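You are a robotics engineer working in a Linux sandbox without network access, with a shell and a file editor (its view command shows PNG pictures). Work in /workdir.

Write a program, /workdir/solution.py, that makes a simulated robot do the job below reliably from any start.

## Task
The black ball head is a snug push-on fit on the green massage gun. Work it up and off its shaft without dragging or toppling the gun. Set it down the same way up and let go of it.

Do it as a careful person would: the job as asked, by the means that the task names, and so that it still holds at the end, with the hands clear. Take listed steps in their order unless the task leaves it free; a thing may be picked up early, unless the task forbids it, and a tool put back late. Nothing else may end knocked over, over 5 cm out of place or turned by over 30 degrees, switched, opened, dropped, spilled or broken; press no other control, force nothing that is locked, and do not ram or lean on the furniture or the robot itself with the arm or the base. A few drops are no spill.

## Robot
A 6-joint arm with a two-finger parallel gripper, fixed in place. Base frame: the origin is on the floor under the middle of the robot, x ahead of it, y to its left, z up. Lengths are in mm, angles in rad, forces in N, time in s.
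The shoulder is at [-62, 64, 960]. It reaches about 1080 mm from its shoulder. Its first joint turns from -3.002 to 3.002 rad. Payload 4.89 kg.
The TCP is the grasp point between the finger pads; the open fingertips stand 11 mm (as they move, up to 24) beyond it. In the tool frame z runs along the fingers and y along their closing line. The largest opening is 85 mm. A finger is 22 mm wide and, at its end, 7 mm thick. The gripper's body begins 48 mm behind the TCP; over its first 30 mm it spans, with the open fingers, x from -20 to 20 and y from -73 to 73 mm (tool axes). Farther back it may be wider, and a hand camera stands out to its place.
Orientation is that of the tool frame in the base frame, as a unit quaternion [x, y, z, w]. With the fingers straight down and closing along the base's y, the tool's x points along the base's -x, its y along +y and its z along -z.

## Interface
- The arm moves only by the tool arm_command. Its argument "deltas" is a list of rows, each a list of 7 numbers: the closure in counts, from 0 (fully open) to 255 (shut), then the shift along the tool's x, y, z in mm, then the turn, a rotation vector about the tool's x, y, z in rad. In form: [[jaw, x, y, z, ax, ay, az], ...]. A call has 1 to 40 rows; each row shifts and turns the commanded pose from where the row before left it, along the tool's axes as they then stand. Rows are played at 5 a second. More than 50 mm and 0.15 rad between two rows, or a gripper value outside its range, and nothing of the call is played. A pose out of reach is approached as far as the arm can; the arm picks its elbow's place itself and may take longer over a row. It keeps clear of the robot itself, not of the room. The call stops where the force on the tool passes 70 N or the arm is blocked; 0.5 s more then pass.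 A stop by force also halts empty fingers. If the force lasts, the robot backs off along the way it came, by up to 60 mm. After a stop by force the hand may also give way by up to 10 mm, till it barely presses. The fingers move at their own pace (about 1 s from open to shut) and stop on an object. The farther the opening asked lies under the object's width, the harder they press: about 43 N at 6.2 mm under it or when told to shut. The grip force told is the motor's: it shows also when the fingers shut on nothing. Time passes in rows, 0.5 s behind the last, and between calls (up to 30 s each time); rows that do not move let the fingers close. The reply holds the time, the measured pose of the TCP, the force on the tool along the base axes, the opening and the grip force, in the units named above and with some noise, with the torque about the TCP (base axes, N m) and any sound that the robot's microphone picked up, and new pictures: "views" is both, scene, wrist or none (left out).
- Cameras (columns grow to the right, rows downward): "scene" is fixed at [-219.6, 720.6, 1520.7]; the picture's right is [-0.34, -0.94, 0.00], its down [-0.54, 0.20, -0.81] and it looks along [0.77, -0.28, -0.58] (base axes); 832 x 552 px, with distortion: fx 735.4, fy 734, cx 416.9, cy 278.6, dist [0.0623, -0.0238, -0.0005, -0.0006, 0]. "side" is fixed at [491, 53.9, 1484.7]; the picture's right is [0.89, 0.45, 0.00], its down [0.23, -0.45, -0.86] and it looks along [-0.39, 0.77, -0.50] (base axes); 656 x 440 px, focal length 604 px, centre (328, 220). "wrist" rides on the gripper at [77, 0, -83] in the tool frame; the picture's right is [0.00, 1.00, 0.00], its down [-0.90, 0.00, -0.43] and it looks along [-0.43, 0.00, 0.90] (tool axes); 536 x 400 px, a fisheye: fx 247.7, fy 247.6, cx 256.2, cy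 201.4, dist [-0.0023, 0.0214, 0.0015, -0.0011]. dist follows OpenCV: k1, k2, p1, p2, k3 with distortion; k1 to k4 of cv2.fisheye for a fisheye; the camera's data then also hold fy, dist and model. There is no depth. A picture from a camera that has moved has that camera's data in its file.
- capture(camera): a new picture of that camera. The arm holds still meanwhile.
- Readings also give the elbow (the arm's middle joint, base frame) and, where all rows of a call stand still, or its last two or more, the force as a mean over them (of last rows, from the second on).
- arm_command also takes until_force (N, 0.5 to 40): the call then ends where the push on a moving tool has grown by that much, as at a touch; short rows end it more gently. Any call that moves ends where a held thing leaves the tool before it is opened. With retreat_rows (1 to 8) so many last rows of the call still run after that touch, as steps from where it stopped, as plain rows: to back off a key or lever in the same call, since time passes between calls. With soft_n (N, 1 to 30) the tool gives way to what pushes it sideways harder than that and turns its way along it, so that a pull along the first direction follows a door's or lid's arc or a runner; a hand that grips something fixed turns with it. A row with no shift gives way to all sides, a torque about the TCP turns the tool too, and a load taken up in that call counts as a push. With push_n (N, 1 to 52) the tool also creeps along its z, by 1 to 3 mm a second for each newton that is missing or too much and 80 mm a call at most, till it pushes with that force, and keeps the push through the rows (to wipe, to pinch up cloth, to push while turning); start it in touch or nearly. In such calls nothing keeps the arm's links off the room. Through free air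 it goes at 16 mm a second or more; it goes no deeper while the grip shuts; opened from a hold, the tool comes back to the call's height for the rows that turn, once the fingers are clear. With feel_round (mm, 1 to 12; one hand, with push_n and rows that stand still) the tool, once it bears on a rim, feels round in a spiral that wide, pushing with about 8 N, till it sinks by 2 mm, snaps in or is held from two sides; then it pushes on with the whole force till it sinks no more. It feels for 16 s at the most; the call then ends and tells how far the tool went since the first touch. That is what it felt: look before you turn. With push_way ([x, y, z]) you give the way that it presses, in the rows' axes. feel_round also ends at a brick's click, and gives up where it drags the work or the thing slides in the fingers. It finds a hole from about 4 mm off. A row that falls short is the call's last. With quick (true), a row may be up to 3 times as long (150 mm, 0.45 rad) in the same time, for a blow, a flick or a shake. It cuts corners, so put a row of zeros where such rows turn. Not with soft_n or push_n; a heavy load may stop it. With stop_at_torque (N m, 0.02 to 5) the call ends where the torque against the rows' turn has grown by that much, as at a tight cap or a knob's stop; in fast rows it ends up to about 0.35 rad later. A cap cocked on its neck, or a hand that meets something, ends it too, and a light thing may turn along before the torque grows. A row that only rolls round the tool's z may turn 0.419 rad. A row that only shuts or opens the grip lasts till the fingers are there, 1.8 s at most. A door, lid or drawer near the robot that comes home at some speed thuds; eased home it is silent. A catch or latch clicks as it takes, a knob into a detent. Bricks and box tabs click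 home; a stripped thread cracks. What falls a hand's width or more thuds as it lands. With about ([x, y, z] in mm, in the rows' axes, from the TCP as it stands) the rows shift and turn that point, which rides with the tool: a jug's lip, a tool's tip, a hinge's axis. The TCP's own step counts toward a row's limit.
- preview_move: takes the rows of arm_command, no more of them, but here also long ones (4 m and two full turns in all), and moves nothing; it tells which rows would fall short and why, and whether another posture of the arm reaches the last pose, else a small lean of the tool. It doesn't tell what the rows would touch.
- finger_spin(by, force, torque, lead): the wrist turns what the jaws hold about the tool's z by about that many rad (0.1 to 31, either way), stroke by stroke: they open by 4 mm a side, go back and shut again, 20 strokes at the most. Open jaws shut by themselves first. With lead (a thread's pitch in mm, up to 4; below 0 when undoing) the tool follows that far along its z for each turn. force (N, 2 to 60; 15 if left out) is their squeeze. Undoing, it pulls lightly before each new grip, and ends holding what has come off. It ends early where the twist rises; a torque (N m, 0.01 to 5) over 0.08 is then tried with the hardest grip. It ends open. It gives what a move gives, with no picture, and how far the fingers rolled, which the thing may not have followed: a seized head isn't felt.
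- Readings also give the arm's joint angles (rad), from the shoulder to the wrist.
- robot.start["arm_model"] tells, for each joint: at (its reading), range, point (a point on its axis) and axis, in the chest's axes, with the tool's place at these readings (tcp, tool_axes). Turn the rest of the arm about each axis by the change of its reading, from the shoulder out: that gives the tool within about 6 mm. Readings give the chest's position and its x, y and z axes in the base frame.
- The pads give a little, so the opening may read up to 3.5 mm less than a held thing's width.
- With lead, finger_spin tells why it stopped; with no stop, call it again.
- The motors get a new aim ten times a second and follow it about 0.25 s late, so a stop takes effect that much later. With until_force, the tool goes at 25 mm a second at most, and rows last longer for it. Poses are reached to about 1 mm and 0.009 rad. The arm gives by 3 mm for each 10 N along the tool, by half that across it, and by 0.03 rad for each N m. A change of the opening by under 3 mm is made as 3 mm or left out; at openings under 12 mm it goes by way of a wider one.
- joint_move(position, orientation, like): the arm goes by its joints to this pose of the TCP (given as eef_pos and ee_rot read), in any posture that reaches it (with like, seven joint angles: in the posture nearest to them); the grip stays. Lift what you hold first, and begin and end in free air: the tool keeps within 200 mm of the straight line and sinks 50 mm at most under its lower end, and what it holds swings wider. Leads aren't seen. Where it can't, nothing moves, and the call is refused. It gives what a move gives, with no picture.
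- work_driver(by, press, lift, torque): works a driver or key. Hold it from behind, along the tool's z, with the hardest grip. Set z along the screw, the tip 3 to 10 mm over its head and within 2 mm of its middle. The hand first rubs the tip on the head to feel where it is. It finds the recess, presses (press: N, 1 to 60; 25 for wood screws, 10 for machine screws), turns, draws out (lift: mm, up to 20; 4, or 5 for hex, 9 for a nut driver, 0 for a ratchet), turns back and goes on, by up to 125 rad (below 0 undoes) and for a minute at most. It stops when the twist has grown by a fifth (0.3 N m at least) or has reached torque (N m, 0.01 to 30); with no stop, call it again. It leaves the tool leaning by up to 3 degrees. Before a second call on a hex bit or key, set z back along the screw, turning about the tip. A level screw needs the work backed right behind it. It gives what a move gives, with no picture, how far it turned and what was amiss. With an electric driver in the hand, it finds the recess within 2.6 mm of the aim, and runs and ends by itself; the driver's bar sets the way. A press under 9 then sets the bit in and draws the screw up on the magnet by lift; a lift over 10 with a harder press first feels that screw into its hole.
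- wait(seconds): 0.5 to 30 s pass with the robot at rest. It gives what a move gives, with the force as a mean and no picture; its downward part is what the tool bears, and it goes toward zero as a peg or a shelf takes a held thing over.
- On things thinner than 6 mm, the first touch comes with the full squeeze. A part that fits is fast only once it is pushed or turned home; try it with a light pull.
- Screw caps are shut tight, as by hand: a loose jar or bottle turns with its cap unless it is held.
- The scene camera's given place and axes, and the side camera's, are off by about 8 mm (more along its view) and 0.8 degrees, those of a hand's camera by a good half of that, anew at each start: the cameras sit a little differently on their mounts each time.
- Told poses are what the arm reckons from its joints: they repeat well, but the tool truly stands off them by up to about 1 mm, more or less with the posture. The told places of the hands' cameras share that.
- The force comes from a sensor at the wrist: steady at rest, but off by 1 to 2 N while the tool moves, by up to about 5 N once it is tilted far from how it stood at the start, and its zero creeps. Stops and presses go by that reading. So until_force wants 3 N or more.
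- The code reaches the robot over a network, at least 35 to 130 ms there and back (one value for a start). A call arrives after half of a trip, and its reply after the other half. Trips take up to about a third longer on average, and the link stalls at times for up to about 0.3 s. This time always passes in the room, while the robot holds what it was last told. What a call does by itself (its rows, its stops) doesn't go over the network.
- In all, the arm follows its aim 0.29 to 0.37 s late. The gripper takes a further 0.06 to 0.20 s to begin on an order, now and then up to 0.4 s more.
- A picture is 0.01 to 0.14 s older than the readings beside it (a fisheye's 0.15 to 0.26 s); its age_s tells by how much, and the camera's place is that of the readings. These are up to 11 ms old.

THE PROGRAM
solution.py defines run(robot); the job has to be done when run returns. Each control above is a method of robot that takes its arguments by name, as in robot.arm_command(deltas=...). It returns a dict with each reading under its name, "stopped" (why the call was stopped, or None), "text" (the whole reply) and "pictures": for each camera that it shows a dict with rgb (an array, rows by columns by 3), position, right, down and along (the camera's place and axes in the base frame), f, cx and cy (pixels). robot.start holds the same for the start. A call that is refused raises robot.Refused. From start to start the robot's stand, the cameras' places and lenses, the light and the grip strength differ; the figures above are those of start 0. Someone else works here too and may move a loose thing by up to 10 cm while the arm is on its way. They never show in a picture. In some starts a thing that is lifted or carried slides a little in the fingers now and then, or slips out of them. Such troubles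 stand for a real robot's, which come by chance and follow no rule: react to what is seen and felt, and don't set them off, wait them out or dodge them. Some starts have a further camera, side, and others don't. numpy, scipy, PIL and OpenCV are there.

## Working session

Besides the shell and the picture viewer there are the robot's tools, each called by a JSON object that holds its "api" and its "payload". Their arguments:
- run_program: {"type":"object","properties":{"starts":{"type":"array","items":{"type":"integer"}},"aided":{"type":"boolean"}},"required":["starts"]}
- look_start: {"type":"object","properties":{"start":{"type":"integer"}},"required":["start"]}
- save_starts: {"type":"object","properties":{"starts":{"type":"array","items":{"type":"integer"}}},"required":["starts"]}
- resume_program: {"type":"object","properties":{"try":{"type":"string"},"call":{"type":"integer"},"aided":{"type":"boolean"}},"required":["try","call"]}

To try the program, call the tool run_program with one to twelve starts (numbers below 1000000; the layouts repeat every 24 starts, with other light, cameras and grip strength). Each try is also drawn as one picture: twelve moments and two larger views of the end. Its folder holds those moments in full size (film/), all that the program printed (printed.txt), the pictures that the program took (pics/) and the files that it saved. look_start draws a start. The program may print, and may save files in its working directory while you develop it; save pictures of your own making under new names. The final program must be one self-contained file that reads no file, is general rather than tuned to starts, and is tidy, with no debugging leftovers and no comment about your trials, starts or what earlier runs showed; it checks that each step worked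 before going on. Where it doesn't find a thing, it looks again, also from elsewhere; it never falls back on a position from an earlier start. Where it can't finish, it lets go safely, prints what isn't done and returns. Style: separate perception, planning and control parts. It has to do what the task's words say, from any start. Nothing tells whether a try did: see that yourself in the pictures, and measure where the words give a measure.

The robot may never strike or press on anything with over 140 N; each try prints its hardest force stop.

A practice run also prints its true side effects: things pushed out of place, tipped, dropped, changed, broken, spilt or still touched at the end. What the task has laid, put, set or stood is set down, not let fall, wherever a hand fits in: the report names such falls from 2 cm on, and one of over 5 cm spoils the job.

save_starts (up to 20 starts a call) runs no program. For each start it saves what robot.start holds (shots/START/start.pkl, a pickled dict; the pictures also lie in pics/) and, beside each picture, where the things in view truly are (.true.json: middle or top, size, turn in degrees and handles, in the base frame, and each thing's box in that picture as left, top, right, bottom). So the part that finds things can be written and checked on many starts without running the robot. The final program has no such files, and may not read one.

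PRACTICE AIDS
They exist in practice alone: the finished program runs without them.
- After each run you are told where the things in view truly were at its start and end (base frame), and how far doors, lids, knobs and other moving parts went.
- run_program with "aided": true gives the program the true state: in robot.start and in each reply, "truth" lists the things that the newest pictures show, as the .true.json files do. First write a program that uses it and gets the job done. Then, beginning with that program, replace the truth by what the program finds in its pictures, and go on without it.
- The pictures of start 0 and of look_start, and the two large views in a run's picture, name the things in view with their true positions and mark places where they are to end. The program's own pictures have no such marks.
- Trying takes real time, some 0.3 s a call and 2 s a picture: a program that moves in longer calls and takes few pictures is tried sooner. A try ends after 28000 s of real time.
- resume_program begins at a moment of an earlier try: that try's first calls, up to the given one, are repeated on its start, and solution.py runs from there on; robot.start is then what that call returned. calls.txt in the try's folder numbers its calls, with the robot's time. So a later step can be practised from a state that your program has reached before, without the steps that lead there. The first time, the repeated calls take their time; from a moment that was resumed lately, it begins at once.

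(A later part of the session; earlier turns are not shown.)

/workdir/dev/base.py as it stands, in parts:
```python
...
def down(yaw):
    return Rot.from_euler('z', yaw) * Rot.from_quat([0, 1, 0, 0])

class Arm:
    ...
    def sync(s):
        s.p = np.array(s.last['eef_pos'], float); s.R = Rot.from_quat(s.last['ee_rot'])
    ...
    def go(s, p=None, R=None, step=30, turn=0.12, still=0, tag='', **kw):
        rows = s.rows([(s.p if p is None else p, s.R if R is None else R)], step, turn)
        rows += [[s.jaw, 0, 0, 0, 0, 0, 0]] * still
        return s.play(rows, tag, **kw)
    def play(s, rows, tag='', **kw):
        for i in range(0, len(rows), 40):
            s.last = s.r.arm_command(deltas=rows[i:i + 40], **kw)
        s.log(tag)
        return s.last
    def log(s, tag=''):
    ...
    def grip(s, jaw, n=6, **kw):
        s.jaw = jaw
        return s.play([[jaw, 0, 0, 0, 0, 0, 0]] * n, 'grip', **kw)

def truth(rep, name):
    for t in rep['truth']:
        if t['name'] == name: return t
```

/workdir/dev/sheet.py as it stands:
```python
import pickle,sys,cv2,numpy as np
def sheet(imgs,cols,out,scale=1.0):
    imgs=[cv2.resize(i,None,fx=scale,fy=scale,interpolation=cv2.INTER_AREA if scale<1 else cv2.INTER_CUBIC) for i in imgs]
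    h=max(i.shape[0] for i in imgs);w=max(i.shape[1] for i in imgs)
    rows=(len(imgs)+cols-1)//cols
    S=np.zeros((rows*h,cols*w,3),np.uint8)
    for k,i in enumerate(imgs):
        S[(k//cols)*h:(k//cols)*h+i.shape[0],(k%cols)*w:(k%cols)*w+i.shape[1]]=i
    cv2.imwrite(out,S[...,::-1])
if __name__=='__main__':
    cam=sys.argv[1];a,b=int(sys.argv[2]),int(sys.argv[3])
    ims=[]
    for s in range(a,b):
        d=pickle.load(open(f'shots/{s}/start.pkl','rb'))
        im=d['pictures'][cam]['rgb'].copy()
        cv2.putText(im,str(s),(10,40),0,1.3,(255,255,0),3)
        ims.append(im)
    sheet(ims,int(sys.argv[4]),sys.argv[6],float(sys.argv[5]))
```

View /workdir/dev/a.png

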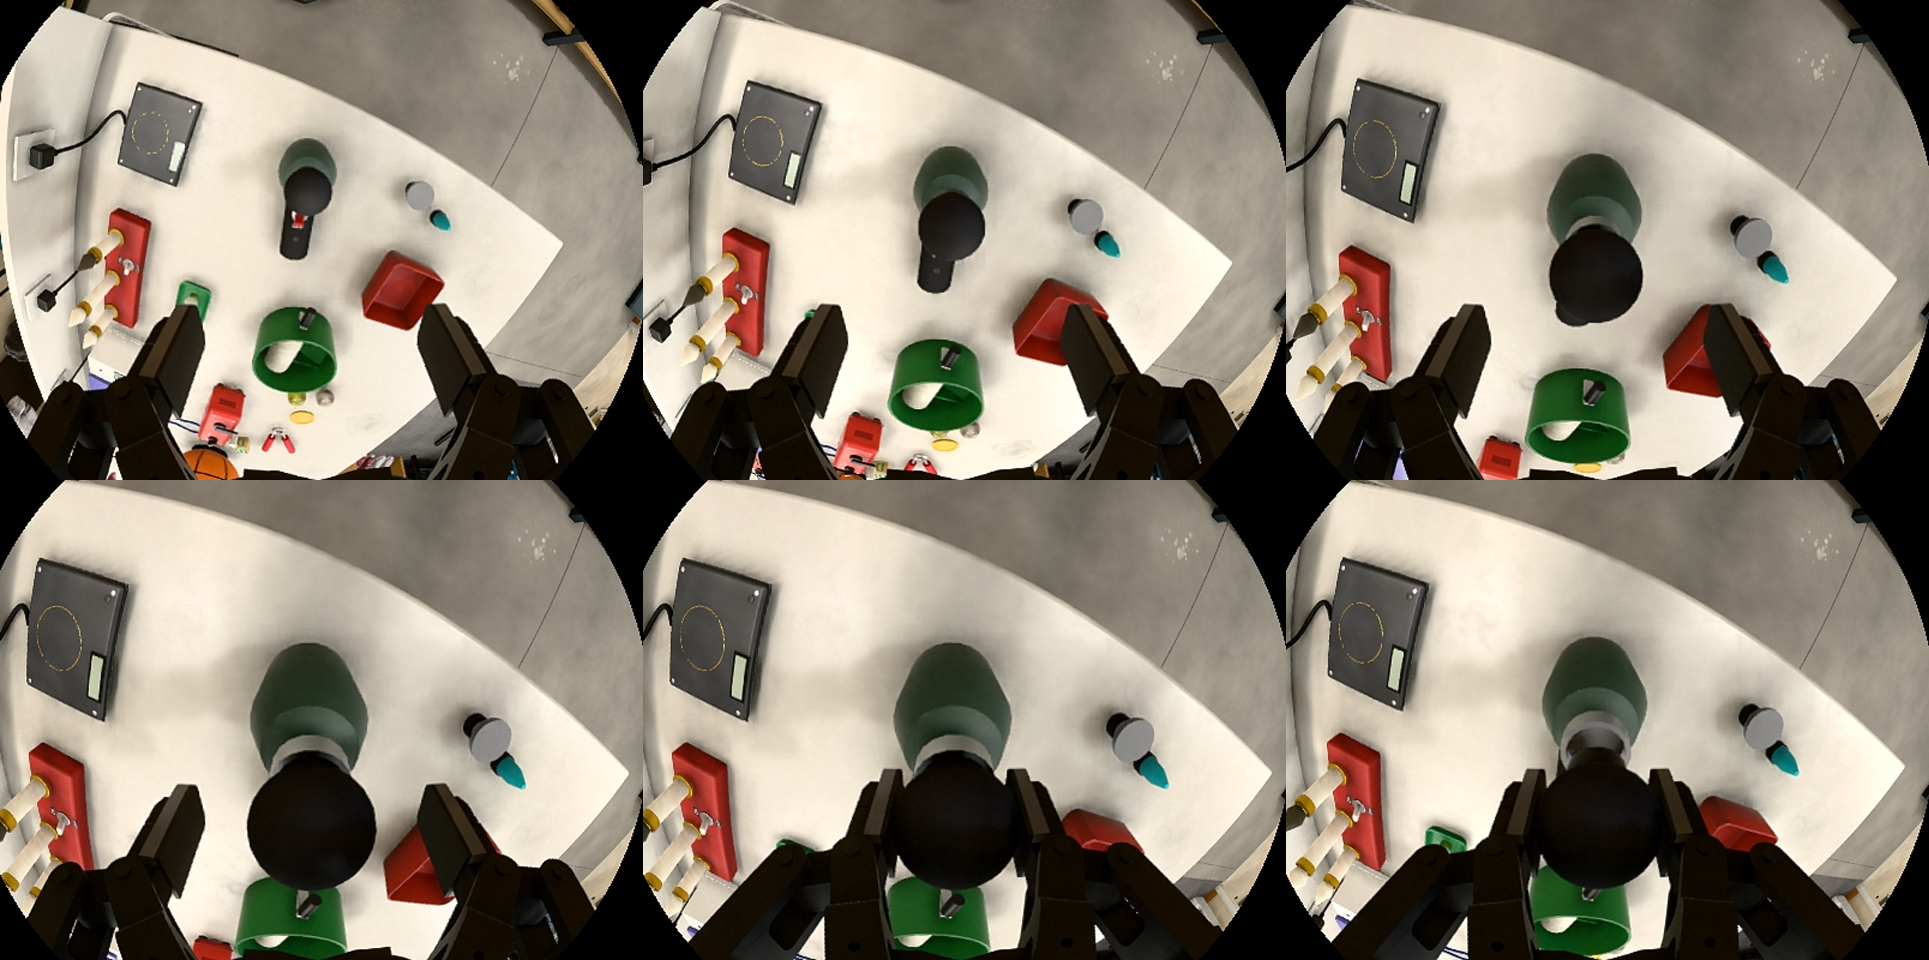

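```bash
cd /workdir; cat > dev/exp4.py <<'E'
def run(robot):
    a = Arm(robot)
    rec = []
    def keep(tag):
        l = a.last
        rec.append(dict(tag=tag, pos=l['eef_pos'], rot=l['ee_rot'], truth=l['truth'], pictures=l['pictures'], w=l['gripper_width']))
    try:
        job(robot, a, keep)
    finally:
        pickle.dump(rec, open('rec.pkl', 'wb'))

def job(robot, a, keep):
    keep('start')
    c = np.array(truth(robot.start, 'massage gun piston')['centre'], float)
    c0 = c.copy()
    yaw = np.arctan2(c[1], c[0])
    R = down(yaw)
    for dz, dy in ((150, 0), (70, 1.5), (70, -1.5), (50, 0)):
        a.go([c[0], c[1], 1014 + dz], down(yaw + dy), still=3, tag='look', views='wrist'); keep('look')
        c = np.array(truth(a.last, 'massage gun piston')['centre'], float)
    if np.linalg.norm(c - c0) > 3: print('MOVED', c - c0)
    a.go([c[0], c[1], 1064], R, step=10, still=1)
    a.go([c[0], c[1], 1014], R, step=10, still=4, tag='at', views='wrist'); keep('at')
    byaw = np.radians(truth(a.last, 'ball massage head')['yaw'] + 52)
    a.grip(255, 8, views='wrist'); keep('grip')
    f0 = a.last['mean force'][2]
    z0 = a.p[2]
    a.go(a.p + [0, 0, 6.5], step=2, still=3, tag='pull')
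    lastload = a.p[2]; n = 0
    for i in range(60):
        pull = f0 - a.last['mean force'][2]
        if pull > 2.2:
            lastload = a.p[2]; n += 1
            v = np.array([1, 0, 0]) * 0.025
            rows = [[255, 0, 0, 0, *(s * v)] for s in [1, 1, -1, -1, -1, -1, 1, 1] * 2] + [[255, 0, 0, 0, 0, 0, 0]] * 3
            a.play([[float(x) for x in r] for r in rows], 'rock', about=[0, 0, 27], views='wrist')
            pull = f0 - a.last['mean force'][2]
        if a.p[2] > lastload + 14: break
        a.go(a.p + [0, 0, np.clip((4.5 - pull) * 0.3, -1, 2)], still=3, tag='pull')
    print('ROCKS', n, 'free at', lastload - z0, 'rise', a.p[2] - z0)
    if a.p[2] <= lastload + 14:
        print('STUCK'); return
    a.go(a.p + [0, 0, 15], step=5, still=3, tag='lift', views='both'); keep('lift')
    spot = c[:2] + 125 * np.array([np.cos(byaw), np.sin(byaw)])
    a.go([*spot, a.p[2]], step=15, still=3, tag='over', views='wrist'); keep('over')
    a.go([*spot, 915], step=15, still=3, tag='low', views='wrist'); keep('low')
    f0 = a.last['mean force'][2]
    a.go([*spot, 885], step=1, tag='touch', until_force=4)
    a.sync()
    a.go(still=3, tag='stand', views='wrist'); keep('stand')
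    a.grip(60, 6, views='wrist'); keep('open')
    a.go(a.p + [0, 0, 60], step=10, still=3, tag='up', views='wrist'); keep('up')
    a.jaw = 0
    a.go(a.p + [0, 0, 90], step=20, still=3, tag='up', views='both'); keep('end')
    print('END', truth(a.last, 'ball massage head'))
E
cat dev/base.py dev/exp4.py > solution.py
```

```text
(no output)
```

{"api": "run_program", "payload": {"starts": [1,2,3,4], "aided": true}}

```text
start 1: the program ran to its end; ended at 67 s after 27 calls; force stops 0; side effects: none; picture: runs/006_start1/film.png
truly, at the start (base frame, mm): massage gun piston middle [277.0, 797.0, 978.0], slid to -0.0 (shut 0.0, open 8.0)
truly, at the end (base frame, mm): massage gun piston middle [280.0, 803.0, 978.0], slid to -0.0 (shut 0.0, open 8.0); ball massage head middle [280.0, 803.0, 1009.0], turned -50.0 degrees; massage gun power switch middle [318.0, 857.0, 917.0], turned to -0.0 degrees (shut 0.0, open 36.0); massage gun middle [309.0, 844.0, 915.0], turned 145.0 degrees; massage gun charger middle [454.0, 660.0, 868.0], turned -138.0 degrees; blackened candle bulb middle [598.0, 761.0, 978.0], turned -48.0 degrees; right candle middle [598.0, 761.0, 925.0], turned to -0.0 degrees (shut -6.0, open 6.0); massage gun charger plug middle [571.0, 604.0, 975.0], turned -138.0 degrees; window candle bridge power switch middle [610.0, 815.0, 902.0], turned to -0.0 degrees (shut 0.0, open 36.0); spare candle bulb middle [552.0, 924.0, 887.0], turned -48.0 degrees; massage gun charger cord middle [540.0, 600.0, 887.0]; candle bulb middle [661.0, 818.0, 1008.0], turned -48.0 degrees; flat massage head middle [147.0, 896.0, 877.0], turned -48.0 degrees; spare bulb tray middle [567.0, 937.0, 867.0], turned -138.0 degrees; middle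 candle middle [661.0, 818.0, 940.0], turned to -0.0 degrees (shut -6.0, open 6.0); spare candle bulb middle [582.0, 951.0, 887.0], turned -48.0 degrees
truly, parts that move: massage gun piston slides from 0 (shut) to 8 (open) mm: -0 at the start, -0 to -0 on the way, -0 at the end; massage gun power switch turns from 0 (shut) to 36 (open) degrees: -0 at the start, -0 to -0 on the way, -0 at the end; right candle turns from -6 (shut) to 6 (open) degrees: -0 at the start, -0 to -0 on the way, -0 at the end; golf ball washer crank turns from 0 (shut) to 360 (open) degrees: 0 at the start, 0 to 0 on the way, 0 at the end; window candle bridge power switch turns from 0 (shut) to 36 (open) degrees: -0 at the start, -0 to -0 on the way, -0 at the end; middle candle turns from -6 (shut) to 6 (open) degrees: -0 at the start, -0 to -0 on the way, -0 at the end
 T=[-0.01,-0.09,-0.02] w=0.0 g=34  | head[276,797,1009] y-48.0 t0 |  gun[304,839,915] y147.0 t0 | ston[276,797,978] now-0.0
pull   t=40.2 cz=1032.1 p=[ 249.8  773.8 1032.3] rz=1.148 F=[-0.07,-0.1,-0.77] T=[-0.03,-0.02,-0.02] w=0.0 g=35  | head[276,797,1009] y-48.0 t0 |  gun[304,839,915] y147.0 t0 | ston[276,797,978] now-0.0
pull   t=41.8 cz=1033.4 p=[ 249.7  774.  1033.2] rz=1.148 F=[0.23,-0.46,-0.39] T=[0.04,0.04,-0.01] w=0.0 g=34  | head[276,797,1009] y-48.0 t0 |  gun[304,839,915] y147.0 t0 | ston[276,797,978] now-0.0
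pull   t=43.2 cz=1034.8 p=[ 249.7  773.9 1034.3] rz=1.148 F=[0.04,-0.29,-0.66] T=[0.01,-0.02,-0.02] w=0.0 g=35  | head[276,797,1009] y-48.0 t0 |  gun[304,839,915] y147.0 t0 | ston[276,797,978] now-0.0
ROCKS 0 free at 6.5 rise 20.825000000000045
lift   t=45.1 cz=1049.8 p=[ 249.4  773.6 1049.7] rz=1.148 F=[-0.13,-0.72,-0.42] T=[0.06,-0.01,-0.01] w=0.0 g=35  | head[276,797,1009] y-48.0 t0 |  gun[304,839,915] y147.0 t0 | ston[276,797,978] now-0.0
over   t=48.2 cz=1049.8 p=[ 375.2  772.1 1049.9] rz=1.148 F=[-0.32,-0.5,0] T=[0.03,-0.1,-0.02] w=0.0 g=35  | head[287,801,1009] y-44.0 t1 |  gun[311,844,915] y151.0 t0 | ston[286,800,978] now-0.0
low    t=51.2 cz=915.0 p=[375.9 772.6 915.4] rz=1.148 F=[-0.15,-0.38,-0.29] T=[0.04,-0.06,-0.01] w=0.0 g=34  | head[287,801,1009] y-44.0 t1 |  gun[311,844,915] y151.0 t0 | ston[286,800,978] now-0.0
touch  t=57.9 cz=885.0 p=[375.8 772.9 885.3] rz=1.148 F=[-0.3,0,-0.2] T=[-0.04,-0.04,0.01] w=0.0 g=35  | head[287,801,1009] y-44.0 t1 |  gun[311,844,915] y151.0 t0 | ston[286,800,978] now-0.0
stand  t=59.3 cz=885.3 p=[375.8 772.9 885.5] rz=1.148 F=[-0.39,-0.06,-0.38] T=[-0.02,-0.04,0.01] w=0.0 g=34  | head[287,801,1009] y-44.0 t1 |  gun[311,844,915] y151.0 t0 | ston[286,800,978] now-0.0
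grip   t=62.2 cz=885.3 p=[376.  772.8 885.1] rz=1.148 F=[0.69,-0.72,-0.61] T=[0.06,0.04,0.04] w=65.2 g=0  | head[281,803,1009] y-49.0 t1 |  gun[309,844,915] y145.0 t0 | ston[281,803,978] now-0.0
up     t=64.7 cz=945.3 p=[374.5 772.8 945.1] rz=1.148 F=[-0.29,-0.38,-0.45] T=[0.06,-0.04,0.01] w=65.2 g=0  | head[280,803,1009] y-50.0 t1 |  gun[309,844,915] y145.0 t0 | ston[280,803,978] now-0.0
up     t=66.9 cz=1035.3 p=[ 374.6  773.  1034.6] rz=1.148 F=[-0.19,-0.34,-0.25] T=[0,-0.02,-0.01] w=85.2 g=0  | head[280,803,1009] y-50.0 t1 |  gun[309,844,915] y145.0 t0 | ston[280,803,978] now-0.0
END {'name': 'ball massage head', 'centre': [280.0, 803.0, 1009.0], 'size': [44.0, 44.0, 54.0], 'yaw': -50.0, 'tilt': 1, 'foot_top_z': [982.0, 1037.0]}

start 2: the program ran to its end; ended at 100 s after 41 calls; force stops 0; side effects: none; picture: runs/006_start2/film.png
truly, at the start (base frame, mm): massage gun piston middle [255.0, 752.0, 978.0], slid to -0.0 (shut 0.0, open 8.0)
truly, at the end (base frame, mm): massage gun piston middle [256.0, 749.0, 978.0], slid to -0.0 (shut 0.0, open 8.0); massage gun power switch middle [232.0, 811.0, 917.0], turned to -0.0 degrees (shut 0.0, open 36.0); ball massage head middle [294.0, 825.0, 887.0], turned 6.0 degrees; massage gun middle [238.0, 796.0, 915.0], turned -159.0 degrees; massage gun charger middle [468.0, 819.0, 868.0], turned -83.0 degrees; blackened candle bulb middle [469.0, 995.0, 978.0], turned 7.0 degrees; right candle middle [469.0, 995.0, 925.0], turned to -0.0 degrees (shut -6.0, open 6.0); spare candle bulb middle [309.0, 1051.0, 887.0], turned 7.0 degrees; flat massage head middle [100.0, 703.0, 877.0], turned 7.0 degrees; window candle bridge power switch middle [432.0, 1036.0, 902.0], turned to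 -0.0 degrees (shut 0.0, open 36.0); massage gun charger plug middle [582.0, 883.0, 975.0], turned -83.0 degrees; candle bulb middle [458.0, 1079.0, 1008.0], turned 7.0 degrees; spare bulb tray middle [306.0, 1071.0, 867.0], turned -83.0 degrees; golf ball washer crank middle [127.0, 1035.0, 897.0], turned to 0.0 degrees (shut 0.0, open 360.0); spare candle bulb middle [304.0, 1091.0, 887.0], turned 7.0 degrees; massage gun charger cord middle [567.0, 855.0, 887.0]
truly, parts that move: massage gun piston slides from 0 (shut) to 8 (open) mm: -0 at the start, -0 to 8 on the way, -0 at the end; massage gun power switch turns from 0 (shut) to 36 (open) degrees: -0 at the start, -0 to -0 on the way, -0 at the end; right candle turns from -6 (shut) to 6 (open) degrees: -0 at the start, -0 to -0 on the way, -0 at the end; golf ball washer crank turns from 0 (shut) to 360 (open) degrees: 0 at the start, 0 to 0 on the way, 0 at the end; window candle bridge power switch turns from 0 (shut) to 36 (open) degrees: -0 at the start, -0 to -0 on the way, -0 at the end
ll   t=78.2 cz=1039.3 p=[ 255.6  752.4 1038.6] rz=1.243 F=[0.03,0.4,-0.22] T=[-0.07,0.01,-0.01] w=43.5 g=45  | head[255,752,1034] y7.0 t0 |  gun[238,796,915] y-159.0 t0 | ston[256,749,978] now-0.0
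pull   t=79.7 cz=1040.5 p=[ 255.9  752.4 1040.3] rz=1.243 F=[-0.04,0.53,-0.22] T=[-0.07,-0.02,-0.01] w=43.5 g=45  | head[255,752,1036] y7.0 t0 |  gun[238,796,915] y-159.0 t0 | ston[256,749,978] now-0.0
pull   t=81.2 cz=1041.6 p=[ 255.8  752.2 1041.3] rz=1.243 F=[-0.13,0.45,-0.42] T=[-0.12,-0.06,-0.01] w=43.5 g=45  | head[255,752,1037] y7.0 t0 |  gun[238,796,915] y-159.0 t0 | ston[256,749,978] now-0.0
ROCKS 5 free at 13.16000000000031 rise 27.59600000000046
lift   t=83.1 cz=1056.6 p=[ 255.6  752.3 1055.8] rz=1.243 F=[0.12,0.52,-0.2] T=[-0.06,0.03,-0.03] w=43.5 g=44  | head[255,752,1051] y7.0 t0 |  gun[238,796,915] y-159.0 t0 | ston[256,749,978] now-0.0
over   t=85.2 cz=1056.6 p=[ 298.3  821.9 1055.3] rz=1.243 F=[-0.2,0,0] T=[0,-0.02,-0.01] w=43.5 g=45  | head[297,822,1050] y7.0 t0 |  gun[238,796,915] y-159.0 t0 | ston[256,749,978] now-0.0
low    t=88.6 cz=915.0 p=[298.3 822.4 913.5] rz=1.243 F=[0.15,0.43,-0.08] T=[-0.1,0.03,0] w=43.5 g=45  | head[297,822,909] y7.0 t0 |  gun[238,796,915] y-159.0 t0 | ston[256,749,978] now-0.0
touch  t=91.0 cz=885.0 p=[298.2 821.9 907.9] rz=1.243 F=[0.2,0.2,1.3] T=[-0.14,0.06,0.02] w=43.5 g=45 stopped in row 9: the force on the tool changed by as much as was asked; the commanded pose now lies on the row's line,as far along as the tool got | head[297,822,903] y7.0 t1 |  gun[238,796,915] y-159.0 t0 | ston[256,749,978] now-0.0
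stand  t=92.5 cz=907.9 p=[298.7 822.1 908.4] rz=1.240 F=[-0.28,1.07,1.39] T=[-0.29,-0.02,-0.07] w=43.5 g=45  | head[298,822,904] y7.0 t0 |  gun[238,796,915] y-159.0 t0 | ston[256,749,978] now-0.0
grip   t=94.8 cz=907.9 p=[298.3 822.4 908.1] rz=1.243 F=[0.3,-0.57,2.9] T=[-0.2,0.11,0.06] w=65.6 g=0  | head[294,825,887] y6.0 t0 |  gun[237,797,915] y-159.0 t0 | ston[256,750,978] now-0.0
up     t=97.4 cz=967.9 p=[298.4 821.9 967.6] rz=1.240 F=[0.06,0.37,0.23] T=[-0.05,0.04,-0.01] w=65.6 g=0  | head[294,825,887] y6.0 t0 |  gun[238,796,915] y-159.0 t0 | ston[256,749,978] now-0.0
up     t=99.7 cz=1057.9 p=[ 297.8  821.  1057.4] rz=1.240 F=[-0.16,-0.04,0.31] T=[-0.07,0.04,-0.01] w=85.3 g=0  | head[294,825,887] y6.0 t0 |  gun[238,796,915] y-159.0 t0 | ston[256,749,978] now-0.0
END {'name': 'ball massage head', 'centre': [294.0, 825.0, 887.0], 'size': [44.0, 44.0, 54.0], 'yaw': 6.0, 'tilt': 0, 'foot_top_z': [860.0, 914.0]}

start 3: the program ran to its end; ended at 87 s after 36 calls; force stops 0; side effects: none; picture: runs/006_start3/film.png
truly, at the start (base frame, mm): massage gun piston middle [182.0, 738.0, 978.0], slid to -0.0 (shut 0.0, open 8.0); massage gun charger plug middle [504.0, 595.0, 975.0], turned -129.0 degrees; massage gun charger cord middle [473.0, 587.0, 887.0]; massage gun charger middle [378.0, 631.0, 868.0], turned -129.0 degrees
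truly, at the end (base frame, mm): massage gun piston middle [182.0, 737.0, 978.0], slid to -0.0 (shut 0.0, open 8.0); ball massage head middle [305.0, 766.0, 887.0], turned -39.0 degrees; massage gun power switch middle [208.0, 798.0, 917.0], turned to -0.0 degrees (shut 0.0, open 36.0); massage gun middle [202.0, 783.0, 915.0], turned 157.0 degrees; blackened candle bulb middle [505.0, 754.0, 978.0], turned -39.0 degrees; massage gun charger middle [378.0, 631.0, 868.0], turned -129.0 degrees; right candle middle [505.0, 754.0, 925.0], turned to -0.0 degrees (shut -6.0, open 6.0); spare candle bulb middle [433.0, 908.0, 887.0], turned -39.0 degrees; window candle bridge power switch middle [508.0, 810.0, 902.0], turned to -0.0 degrees (shut 0.0, open 36.0); candle bulb middle [558.0, 821.0, 1008.0], turned -39.0 degrees; massage gun charger plug middle [504.0, 595.0, 975.0], turned -129.0 degrees; spare bulb tray middle [445.0, 924.0, 867.0], turned -129.0 degrees; middle candle middle [558.0, 821.0, 940.0], turned to -0.0 degrees (shut -6.0, open 6.0); spare candle bulb middle [458.0, 939.0, 887.0], turned -39.0 degrees; massage gun charger cord middle [473.0, 587.0, 887.0]; golf ball washer crank middle [295.0, 1026.0, 897.0], turned to 0.0 degrees (shut 0.0, open 360.0)
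truly, parts that move: massage gun piston slides from 0 (shut) to 8 (open) mm: -0 at the start, -0 to 8 on the way, -0 at the end; massage gun power switch turns from 0 (shut) to 36 (open) degrees: -0 at the start, -0 to -0 on the way, -0 at the end; right candle turns from -6 (shut) to 6 (open) degrees: -0 at the start, -0 to -0 on the way, -0 at the end; golf ball washer crank turns from 0 (shut) to 360 (open) degrees: 0 at the start, 0 to 0 on the way, 0 at the end; window candle bridge power switch turns from 0 (shut) to 36 (open) degrees: -0 at the start, -0 to -0 on the way, -0 at the end; middle candle turns from -6 (shut) to 6 (open) degrees: -0 at the start, -0 to -0 on the way, -0 at the end
7.2 p=[ 182.2  737.8 1036.5] rz=1.328 F=[-0.03,-0.06,-0.28] T=[0.01,-0.03,-0.02] w=43.5 g=40  | head[183,738,1032] y-38.0 t0 |  gun[202,783,915] y157.0 t0 | ston[182,737,978] now-0.0
pull   t=62.5 cz=1038.3 p=[ 182.3  738.  1037.4] rz=1.328 F=[-0.13,-0.25,-0.29] T=[0.05,-0.01,-0.02] w=43.5 g=40  | head[183,738,1033] y-38.0 t0 |  gun[202,783,915] y157.0 t0 | ston[182,737,978] now-0.0
pull   t=64.0 cz=1039.4 p=[ 182.4  737.7 1038.5] rz=1.328 F=[-0.08,-0.12,-0.35] T=[0.06,-0.04,-0.02] w=43.5 g=40  | head[183,738,1034] y-38.0 t0 |  gun[202,783,915] y157.0 t0 | ston[182,737,978] now-0.0
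ROCKS 2 free at 11.276000000000067 rise 25.36400000000026
lift   t=66.0 cz=1054.4 p=[ 182.2  737.8 1054. ] rz=1.328 F=[0.12,-0.08,-0.37] T=[0,0,-0.01] w=43.5 g=40  | head[183,738,1050] y-38.0 t0 |  gun[202,783,915] y157.0 t0 | ston[182,737,978] now-0.0
over   t=69.1 cz=1054.4 p=[ 303.9  766.5 1054. ] rz=1.328 F=[-0.38,-0.26,-0.08] T=[0.04,-0.04,-0.01] w=43.5 g=40  | head[304,767,1050] y-38.0 t0 |  gun[202,783,915] y157.0 t0 | ston[182,737,978] now-0.0
low    t=72.5 cz=915.0 p=[304.6 766.2 915. ] rz=1.328 F=[-0.01,0.27,0.32] T=[0.01,-0.02,-0.01] w=43.5 g=40  | head[305,766,911] y-38.0 t0 |  gun[202,783,915] y157.0 t0 | ston[182,737,978] now-0.0
touch  t=78.8 cz=885.0 p=[304.8 766.3 891.3] rz=1.328 F=[-0.2,0.1,1] T=[0,-0.02,-0.01] w=43.5 g=39 stopped in row 28: the force on the tool changed by as much as was asked; the commanded pose now lies on the row's line,as far along as the tool got | head[305,766,887] y-38.0 t0 |  gun[202,783,915] y157.0 t0 | ston[182,737,978] now-0.0
stand  t=80.2 cz=891.3 p=[304.8 766.2 891.3] rz=1.328 F=[-0.16,0.05,0.53] T=[0,-0.05,-0.02] w=43.5 g=40  | head[305,766,887] y-38.0 t0 |  gun[202,783,915] y157.0 t0 | ston[182,737,978] now-0.0
grip   t=82.6 cz=891.3 p=[304.8 766.2 891.2] rz=1.328 F=[-0.16,0,0.37] T=[0,0,-0.02] w=65.3 g=0  | head[305,766,887] y-39.0 t0 |  gun[202,783,915] y157.0 t0 | ston[182,737,978] now-0.0
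up     t=85.1 cz=951.3 p=[304.7 765.9 950.8] rz=1.328 F=[0.06,-0.33,-0.13] T=[0.06,0.01,-0.02] w=65.3 g=0  | head[305,766,887] y-39.0 t0 |  gun[202,783,915] y157.0 t0 | ston[182,737,978] now-0.0
up     t=87.4 cz=1041.3 p=[ 304.5  766.2 1040.7] rz=1.328 F=[-0.45,-0.31,0.37] T=[0.02,-0.05,-0.01] w=85.1 g=0  | head[305,766,887] y-39.0 t0 |  gun[202,783,915] y157.0 t0 | ston[182,737,978] now-0.0
END {'name': 'ball massage head', 'centre': [305.0, 766.0, 887.0], 'size': [44.0, 44.0, 54.0], 'yaw': -39.0, 'tilt': 0, 'foot_top_z': [860.0, 914.0]}

start 4: the program ran to its end; ended at 96 s after 40 calls; force stops 0; side effects: head ball tipped; picture: runs/006_start4/film.png
truly, at the start (base frame, mm): massage gun piston middle [379.0, 705.0, 978.0], slid to -0.0 (shut 0.0, open 8.0)
truly, at the end (base frame, mm): massage gun piston middle [379.0, 703.0, 978.0], slid to -0.0 (shut 0.0, open 8.0); massage gun power switch middle [365.0, 767.0, 917.0], turned to -0.0 degrees (shut 0.0, open 36.0); massage gun middle [368.0, 752.0, 915.0], turned -168.0 degrees; ball massage head middle [450.0, 781.0, 880.0], turned -32.0 degrees; massage gun charger middle [600.0, 736.0, 868.0], turned -92.0 degrees; blackened candle bulb middle [630.0, 910.0, 978.0], turned -2.0 degrees; right candle middle [630.0, 910.0, 925.0], turned to -0.0 degrees (shut -6.0, open 6.0); spare candle bulb middle [481.0, 991.0, 887.0], turned -2.0 degrees; flat massage head middle [218.0, 682.0, 877.0], turned -2.0 degrees; window candle bridge power switch middle [600.0, 956.0, 902.0], turned to -0.0 degrees (shut 0.0, open 36.0); massage gun charger plug middle [723.0, 780.0, 975.0], turned -92.0 degrees; candle bulb middle [634.0, 994.0, 1008.0], turned -2.0 degrees; spare bulb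 tray middle [482.0, 1011.0, 867.0], turned -92.0 degrees; golf ball washer crank middle [300.0, 1005.0, 897.0], turned to 0.0 degrees (shut 0.0, open 360.0); spare candle bulb middle [483.0, 1031.0, 887.0], turned -2.0 degrees; massage gun charger cord middle [704.0, 756.0, 887.0]
truly, parts that move: massage gun piston slides from 0 (shut) to 8 (open) mm: -0 at the start, -0 to 8 on the way, -0 at the end; massage gun power switch turns from 0 (shut) to 36 (open) degrees: -0 at the start, -0 to -0 on the way, -0 at the end; right candle turns from -6 (shut) to 6 (open) degrees: -0 at the start, -0 to -0 on the way, -0 at the end; golf ball washer crank turns from 0 (shut) to 360 (open) degrees: 0 at the start, 0 to 0 on the way, 0 at the end; window candle bridge power switch turns from 0 (shut) to 36 (open) degrees: -0 at the start, -0 to -0 on the way, -0 at the end
t=73.9 cz=1038.8 p=[ 378.3  704.8 1038. ] rz=1.077 F=[0.57,0.17,-0.41] T=[-0.02,0.03,-0.01] w=43.7 g=35  | head[379,705,1034] y-3.0 t0 |  gun[368,752,915] y-168.0 t0 | ston[379,703,978] now-0.0
pull   t=75.5 cz=1039.9 p=[ 378.5  705.  1039. ] rz=1.077 F=[0.58,0.04,-0.33] T=[0,0.11,0] w=43.7 g=36  | head[379,705,1035] y-3.0 t0 |  gun[368,752,915] y-168.0 t0 | ston[379,703,978] now-0.0
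pull   t=77.1 cz=1041.0 p=[ 378.4  705.2 1040.4] rz=1.077 F=[0.49,0.07,-0.27] T=[0,0.09,0.01] w=43.7 g=36  | head[379,705,1036] y-3.0 t0 |  gun[368,752,915] y-168.0 t0 | ston[379,703,978] now-0.0
ROCKS 4 free at 12.61999999999989 rise 26.95100000000025
lift   t=79.0 cz=1056.0 p=[ 378.4  705.  1055.2] rz=1.077 F=[0.52,-0.04,-0.23] T=[0.03,0.09,0.01] w=43.7 g=36  | head[379,705,1051] y-3.0 t0 |  gun[368,752,915] y-168.0 t0 | ston[379,703,978] now-0.0
over   t=81.2 cz=1056.0 p=[ 433.3  769.6 1054.6] rz=1.077 F=[0.6,0.2,-0.4] T=[-0.04,0.09,0.01] w=43.7 g=36  | head[434,770,1050] y-3.0 t0 |  gun[368,752,915] y-168.0 t0 | ston[379,703,978] now-0.0
low    t=84.5 cz=915.0 p=[433.8 770.5 913.6] rz=1.077 F=[0.5,0.07,-0.19] T=[0.04,0.04,0.01] w=43.7 g=36  | head[434,771,909] y-3.0 t0 |  gun[368,752,915] y-168.0 t0 | ston[379,703,978] now-0.0
touch  t=87.3 cz=885.0 p=[433.5 770.1 906.9] rz=1.078 F=[1.8,0.4,1.8] T=[-0.18,0.26,0.07] w=43.7 g=36 stopped in row 11: the force on the tool changed by as much as was asked; the commanded pose now lies on the row's line,as far along as the tool got | head[434,771,903] y-3.0 t1 |  gun[368,752,915] y-168.0 t0 | ston[379,703,978] now-0.0
stand  t=88.8 cz=906.9 p=[433.3 770.1 906.8] rz=1.078 F=[1.26,-0.45,2.04] T=[-0.11,0.2,0.07] w=43.7 g=36  | head[433,771,903] y-2.0 t1 |  gun[368,752,915] y-168.0 t0 | ston[379,703,978] now-0.0
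grip   t=91.2 cz=906.9 p=[433.2 769.8 907.3] rz=1.079 F=[1.01,0.92,1.75] T=[-0.26,0.15,0.01] w=65.2 g=0  | head[450,781,880] y-32.0 t72 |  gun[368,752,915] y-168.0 t0 | ston[379,703,978] now-0.0
up     t=93.7 cz=966.9 p=[433.  769.8 966.8] rz=1.078 F=[0.46,0.31,-0.21] T=[-0.04,0.1,0] w=65.2 g=0  | head[450,781,880] y-32.0 t72 |  gun[368,752,915] y-168.0 t0 | ston[379,703,978] now-0.0
up     t=96.1 cz=1056.9 p=[ 432.1  769.2 1056.5] rz=1.078 F=[0.25,-0.26,0.31] T=[0.04,0.08,0.01] w=85.1 g=0  | head[450,781,880] y-32.0 t72 |  gun[368,752,915] y-168.0 t0 | ston[379,703,978] now-0.0
END {'name': 'ball massage head', 'centre': [450.0, 781.0, 880.0], 'size': [44.0, 44.0, 54.0], 'yaw': -32.0, 'tilt': 72, 'foot_top_z': [845.0, 916.0]}
```

```bash
cd /workdir; head -7 runs/006_start1/printed.txt | cut -c1-220; echo; grep -E '^(rock|grip)' runs/006_start2/printed.txt | cut -c1-220; python3 - <<'E'
import sys,cv2,glob,pickle
sys.path.insert(0,'dev')
from sheet import sheet
ims=[]
for s,tags in ((1,[1,2,3,4]),(4,[2,3,-4,-1])):
    r=pickle.load(open(f'runs/006_start{s}/rec.pkl','rb'))
    ims+=[r[i]['pictures']['wrist']['rgb'] for i in tags]
sheet(ims,4,'dev/a.png',0.85)
E
```

```text
look   t=4.1 cz=1164.0 p=[ 249.8  774.  1163.9] rz=1.155 F=[0,-0.2,-1] T=[0.01,-0.03,0] w=85.2 g=0  | head[277,797,1009] y-48.0 t0 |  gun[304,839,915] y147.0 t0 | ston[277,797,978] now-0.0
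look   t=7.9 cz=1084.0 p=[ 249.9  773.6 1083.8] rz=2.655 F=[-0.06,-0.44,-0.56] T=[0.04,0,0] w=85.2 g=0  | head[277,797,1009] y-48.0 t0 |  gun[304,839,915] y147.0 t0 | ston[277,797,978] now-0.0
look   t=14.2 cz=1084.0 p=[ 249.7  773.5 1083.9] rz=-0.348 F=[-0.21,-0.11,-0.32] T=[-0.02,-0.04,0] w=85.2 g=0  | head[277,797,1009] y-48.0 t0 |  gun[304,839,915] y147.0 t0 | ston[277,797,978] now-0.0
look   t=18.1 cz=1064.0 p=[ 249.9  773.9 1063.9] rz=1.148 F=[-0.28,-0.49,-0.28] T=[0.05,-0.03,0.01] w=85.2 g=0  | head[277,797,1009] y-48.0 t0 |  gun[304,839,915] y147.0 t0 | ston[277,797,978] now-0.0
       t=19.1 cz=1064.0 p=[ 249.9  773.9 1063.9] rz=1.148 F=[-0.3,-0.43,-0.2] T=[0.05,-0.05,0] w=85.2 g=0  | head[277,797,1009] y-48.0 t0 |  gun[304,839,915] y147.0 t0 | ston[277,797,978] now-0.0
at     t=21.6 cz=1014.0 p=[ 249.7  774.1 1014.3] rz=1.148 F=[-0.09,-0.06,-0.54] T=[-0.02,-0.01,0] w=85.2 g=0  | head[277,797,1009] y-48.0 t0 |  gun[304,839,915] y147.0 t0 | ston[277,797,978] now-0.0
grip   t=25.1 cz=1014.0 p=[ 249.8  773.9 1014.5] rz=1.148 F=[-0.1,-0.24,-0.56] T=[0,-0.02,0] w=0.0 g=34  | head[276,797,1009] y-48.0 t0 |  gun[304,839,915] y147.0 t0 | ston[276,797,978] now-0.0

grip   t=26.1 cz=1014.0 p=[ 255.8  752.3 1014. ] rz=1.240 F=[0.22,0.17,0.51] T=[-0.04,0,-0.01] w=43.5 g=45  | head[255,752,1009] y7.0 t0 |  gun[236,799,915] y-158.0 t0 | ston[255,752,978] now-0.0
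rock   t=37.3 cz=1023.2 p=[ 255.1  752.2 1022.5] rz=1.240 F=[-0.75,0.9,-0.66] T=[0,0.24,0] w=43.5 g=44  | head[254,752,1018] y7.0 t0 |  gun[236,799,915] y-158.0 t0 | ston[254,752,985] now7.5
rock   t=43.3 cz=1024.2 p=[ 255.3  752.  1023.9] rz=1.240 F=[-0.74,0.85,-0.57] T=[0,0.12,0] w=43.5 g=44  | head[254,752,1019] y7.0 t0 |  gun[236,798,915] y-158.0 t1 | ston[254,752,986] now7.9
rock   t=49.4 cz=1025.2 p=[ 255.3  752.2 1024.3] rz=1.240 F=[-0.72,0.18,-0.54] T=[0.01,0.19,0] w=43.5 g=45  | head[254,752,1020] y7.0 t0 |  gun[236,798,915] y-159.0 t1 | ston[254,752,986] now7.5
rock   t=55.4 cz=1026.3 p=[ 255.1  752.2 1025.5] rz=1.243 F=[-0.98,0.4,-0.96] T=[0.06,0.09,0.03] w=43.5 g=45  | head[254,752,1021] y7.0 t0 |  gun[236,798,915] y-159.0 t1 | ston[254,752,986] now7.8
rock   t=61.5 cz=1027.2 p=[ 256.   752.2 1026.9] rz=1.243 F=[0.09,0.21,-0.09] T=[-0.09,-0.02,-0.01] w=43.5 g=45  | head[255,752,1022] y7.0 t0 |  gun[238,796,915] y-159.0 t0 | ston[256,749,978] now-0.0
grip   t=94.8 cz=907.9 p=[298.3 822.4 908.1] rz=1.243 F=[0.3,-0.57,2.9] T=[-0.2,0.11,0.06] w=65.6 g=0  | head[294,825,887] y6.0 t0 |  gun[237,797,915] y-159.0 t0 | ston[256,750,978] now-0.0
```

View /workdir/dev/a.png

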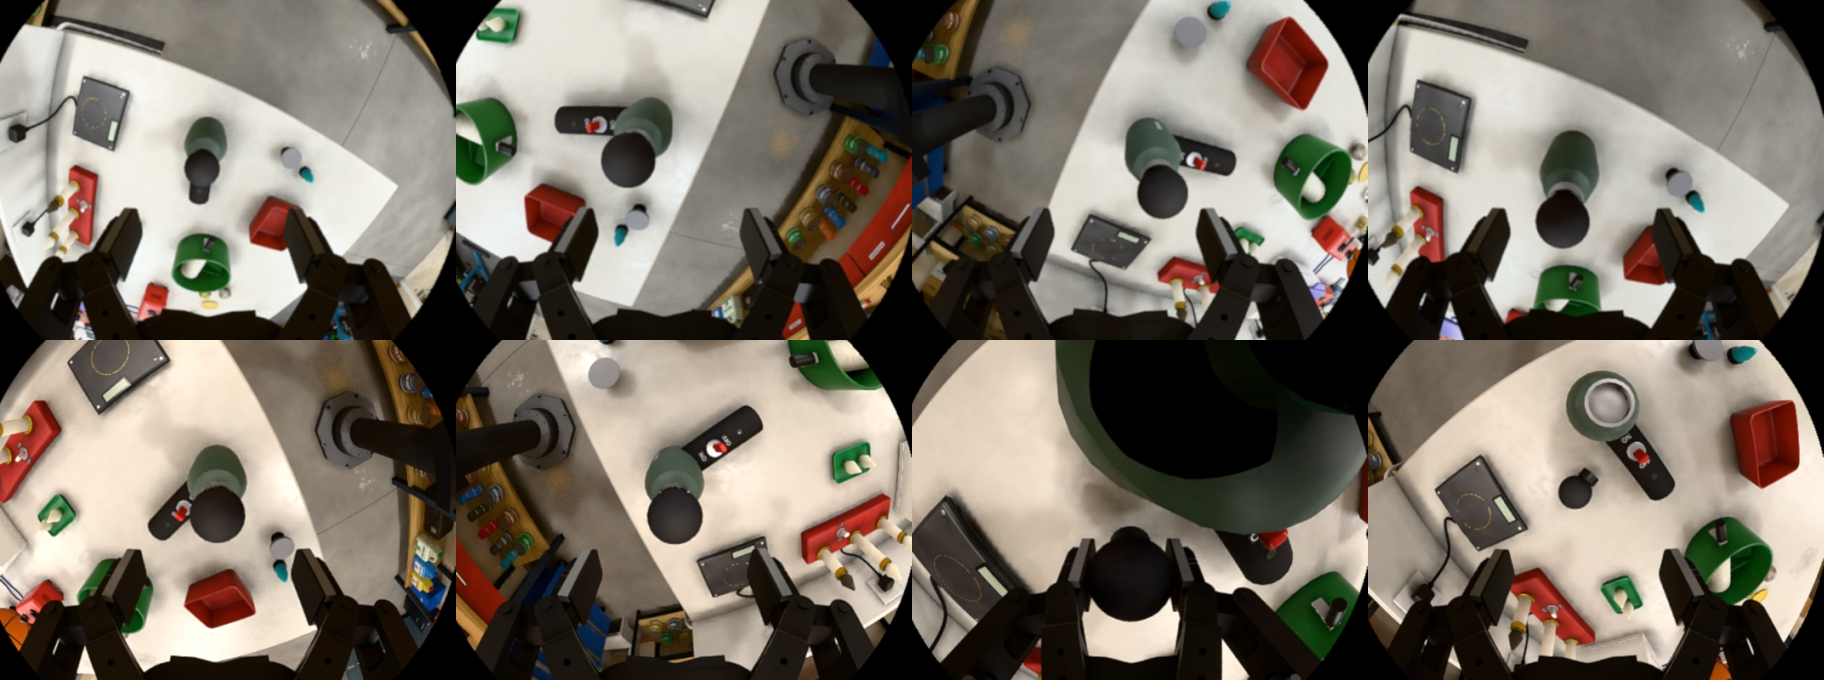

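```bash
cd /workdir; cat runs/006_start1/calls.txt | head -3 | cut -c1-400; cat > dev/col.py <<'E'
import pickle,json,cv2,numpy as np
np.set_printoptions(precision=2,suppress=True,linewidth=200)
def proj(p,X):
    R=np.array([p['right'],p['down'],p['along']]);c=(X-p['position'])@R.T
    K=np.array([[p['f'],0,p['cx']],[0,p.get('fy',p['f']),p['cy']],[0,0,1]])
    if p.get('model')=='fisheye': return cv2.fisheye.projectPoints(c[None],np.zeros(3),np.zeros(3),K,np.array(p['dist']))[0][0]
    return cv2.projectPoints(c,np.zeros(3),np.zeros(3),K,np.array(p.get('dist',np.zeros(5))))[0][:,0]
rows=[]
for s in range(40):
    d=pickle.load(open(f'shots/{s}/start.pkl','rb'))
    c=np.array(json.load(open(f'shots/{s}/pics/000_scene.true.json'))['things'][0]['centre'])
    for cam in ('scene','side'):
        p=d['pictures'][cam];im=cv2.GaussianBlur(p['rgb'].astype(np.float32),(0,0),1.5)
        uv=proj(p,np.array([[c[0],c[1],1014.],[c[0],c[1],920.]])).round().astype(int)
        if (uv[:,1]>=im.shape[0]-6).any() or (uv<6).any() or (uv[:,0]>=im.shape[1]-6).any(): print(s,cam,'out',uv.tolist());continue
        L=np.log(im+4);g=L.mean(2);m=(g>np.percentile(g,75))&(L.max(2)-L.min(2)<0.35)&(im.max(2)<250)
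        w=np.median(L[m]-g[m][:,None],0)
        b=np.median(im[uv[0,1]-3:uv[0,1]+4,uv[0,0]-3:uv[0,0]+4].reshape(-1,3),0);q=np.median(im[uv[1,1]-3:uv[1,1]+4,uv[1,0]-3:uv[1,0]+4].reshape(-1,3),0)
        l=np.log(q+4);lb=np.log(b+4)
        rows.append([l[1]-l[0],l[1]-l[2],(l-w)[1]-(l-w)[0],(l-w)[1]-(l-w)[2],q.mean(),b.mean(),lb[1]-lb[0],lb[1]-lb[2],np.percentile(im.mean(2),95)])
r=np.array(rows)
print('G/R G/B wbG/R wbG/B gun ball ballG/R ballG/B p95');print(np.percentile(r,[0,5,25,50,75,95,100],axis=0))
E
python3 dev/col.py; python3 dev/sheet.py side 0 12 4 0.6 dev/a.png
```

```text
1 4.1 s arm_command
2 7.9 s arm_command
3 14.2 s arm_command
G/R G/B wbG/R wbG/B gun ball ballG/R ballG/B p95
[[  0.13   0.05   0.18   0.03  24.11   8.91  -0.37  -0.12 181.34]
 [  0.14   0.14   0.2    0.08  33.76  17.96  -0.31  -0.06 186.42]
 [  0.18   0.18   0.23   0.11  44.01  26.4   -0.18   0.01 201.58]
 [  0.21   0.27   0.25   0.2   54.17  35.6   -0.13   0.06 212.65]
 [  0.26   0.35   0.3    0.27  68.66  43.13  -0.07   0.14 222.02]
 [  0.34   0.47   0.36   0.4   83.39  57.65  -0.03   0.3  242.18]
 [  0.46   0.66   0.42   0.59 109.32  76.98   0.01   0.61 253.28]]
```

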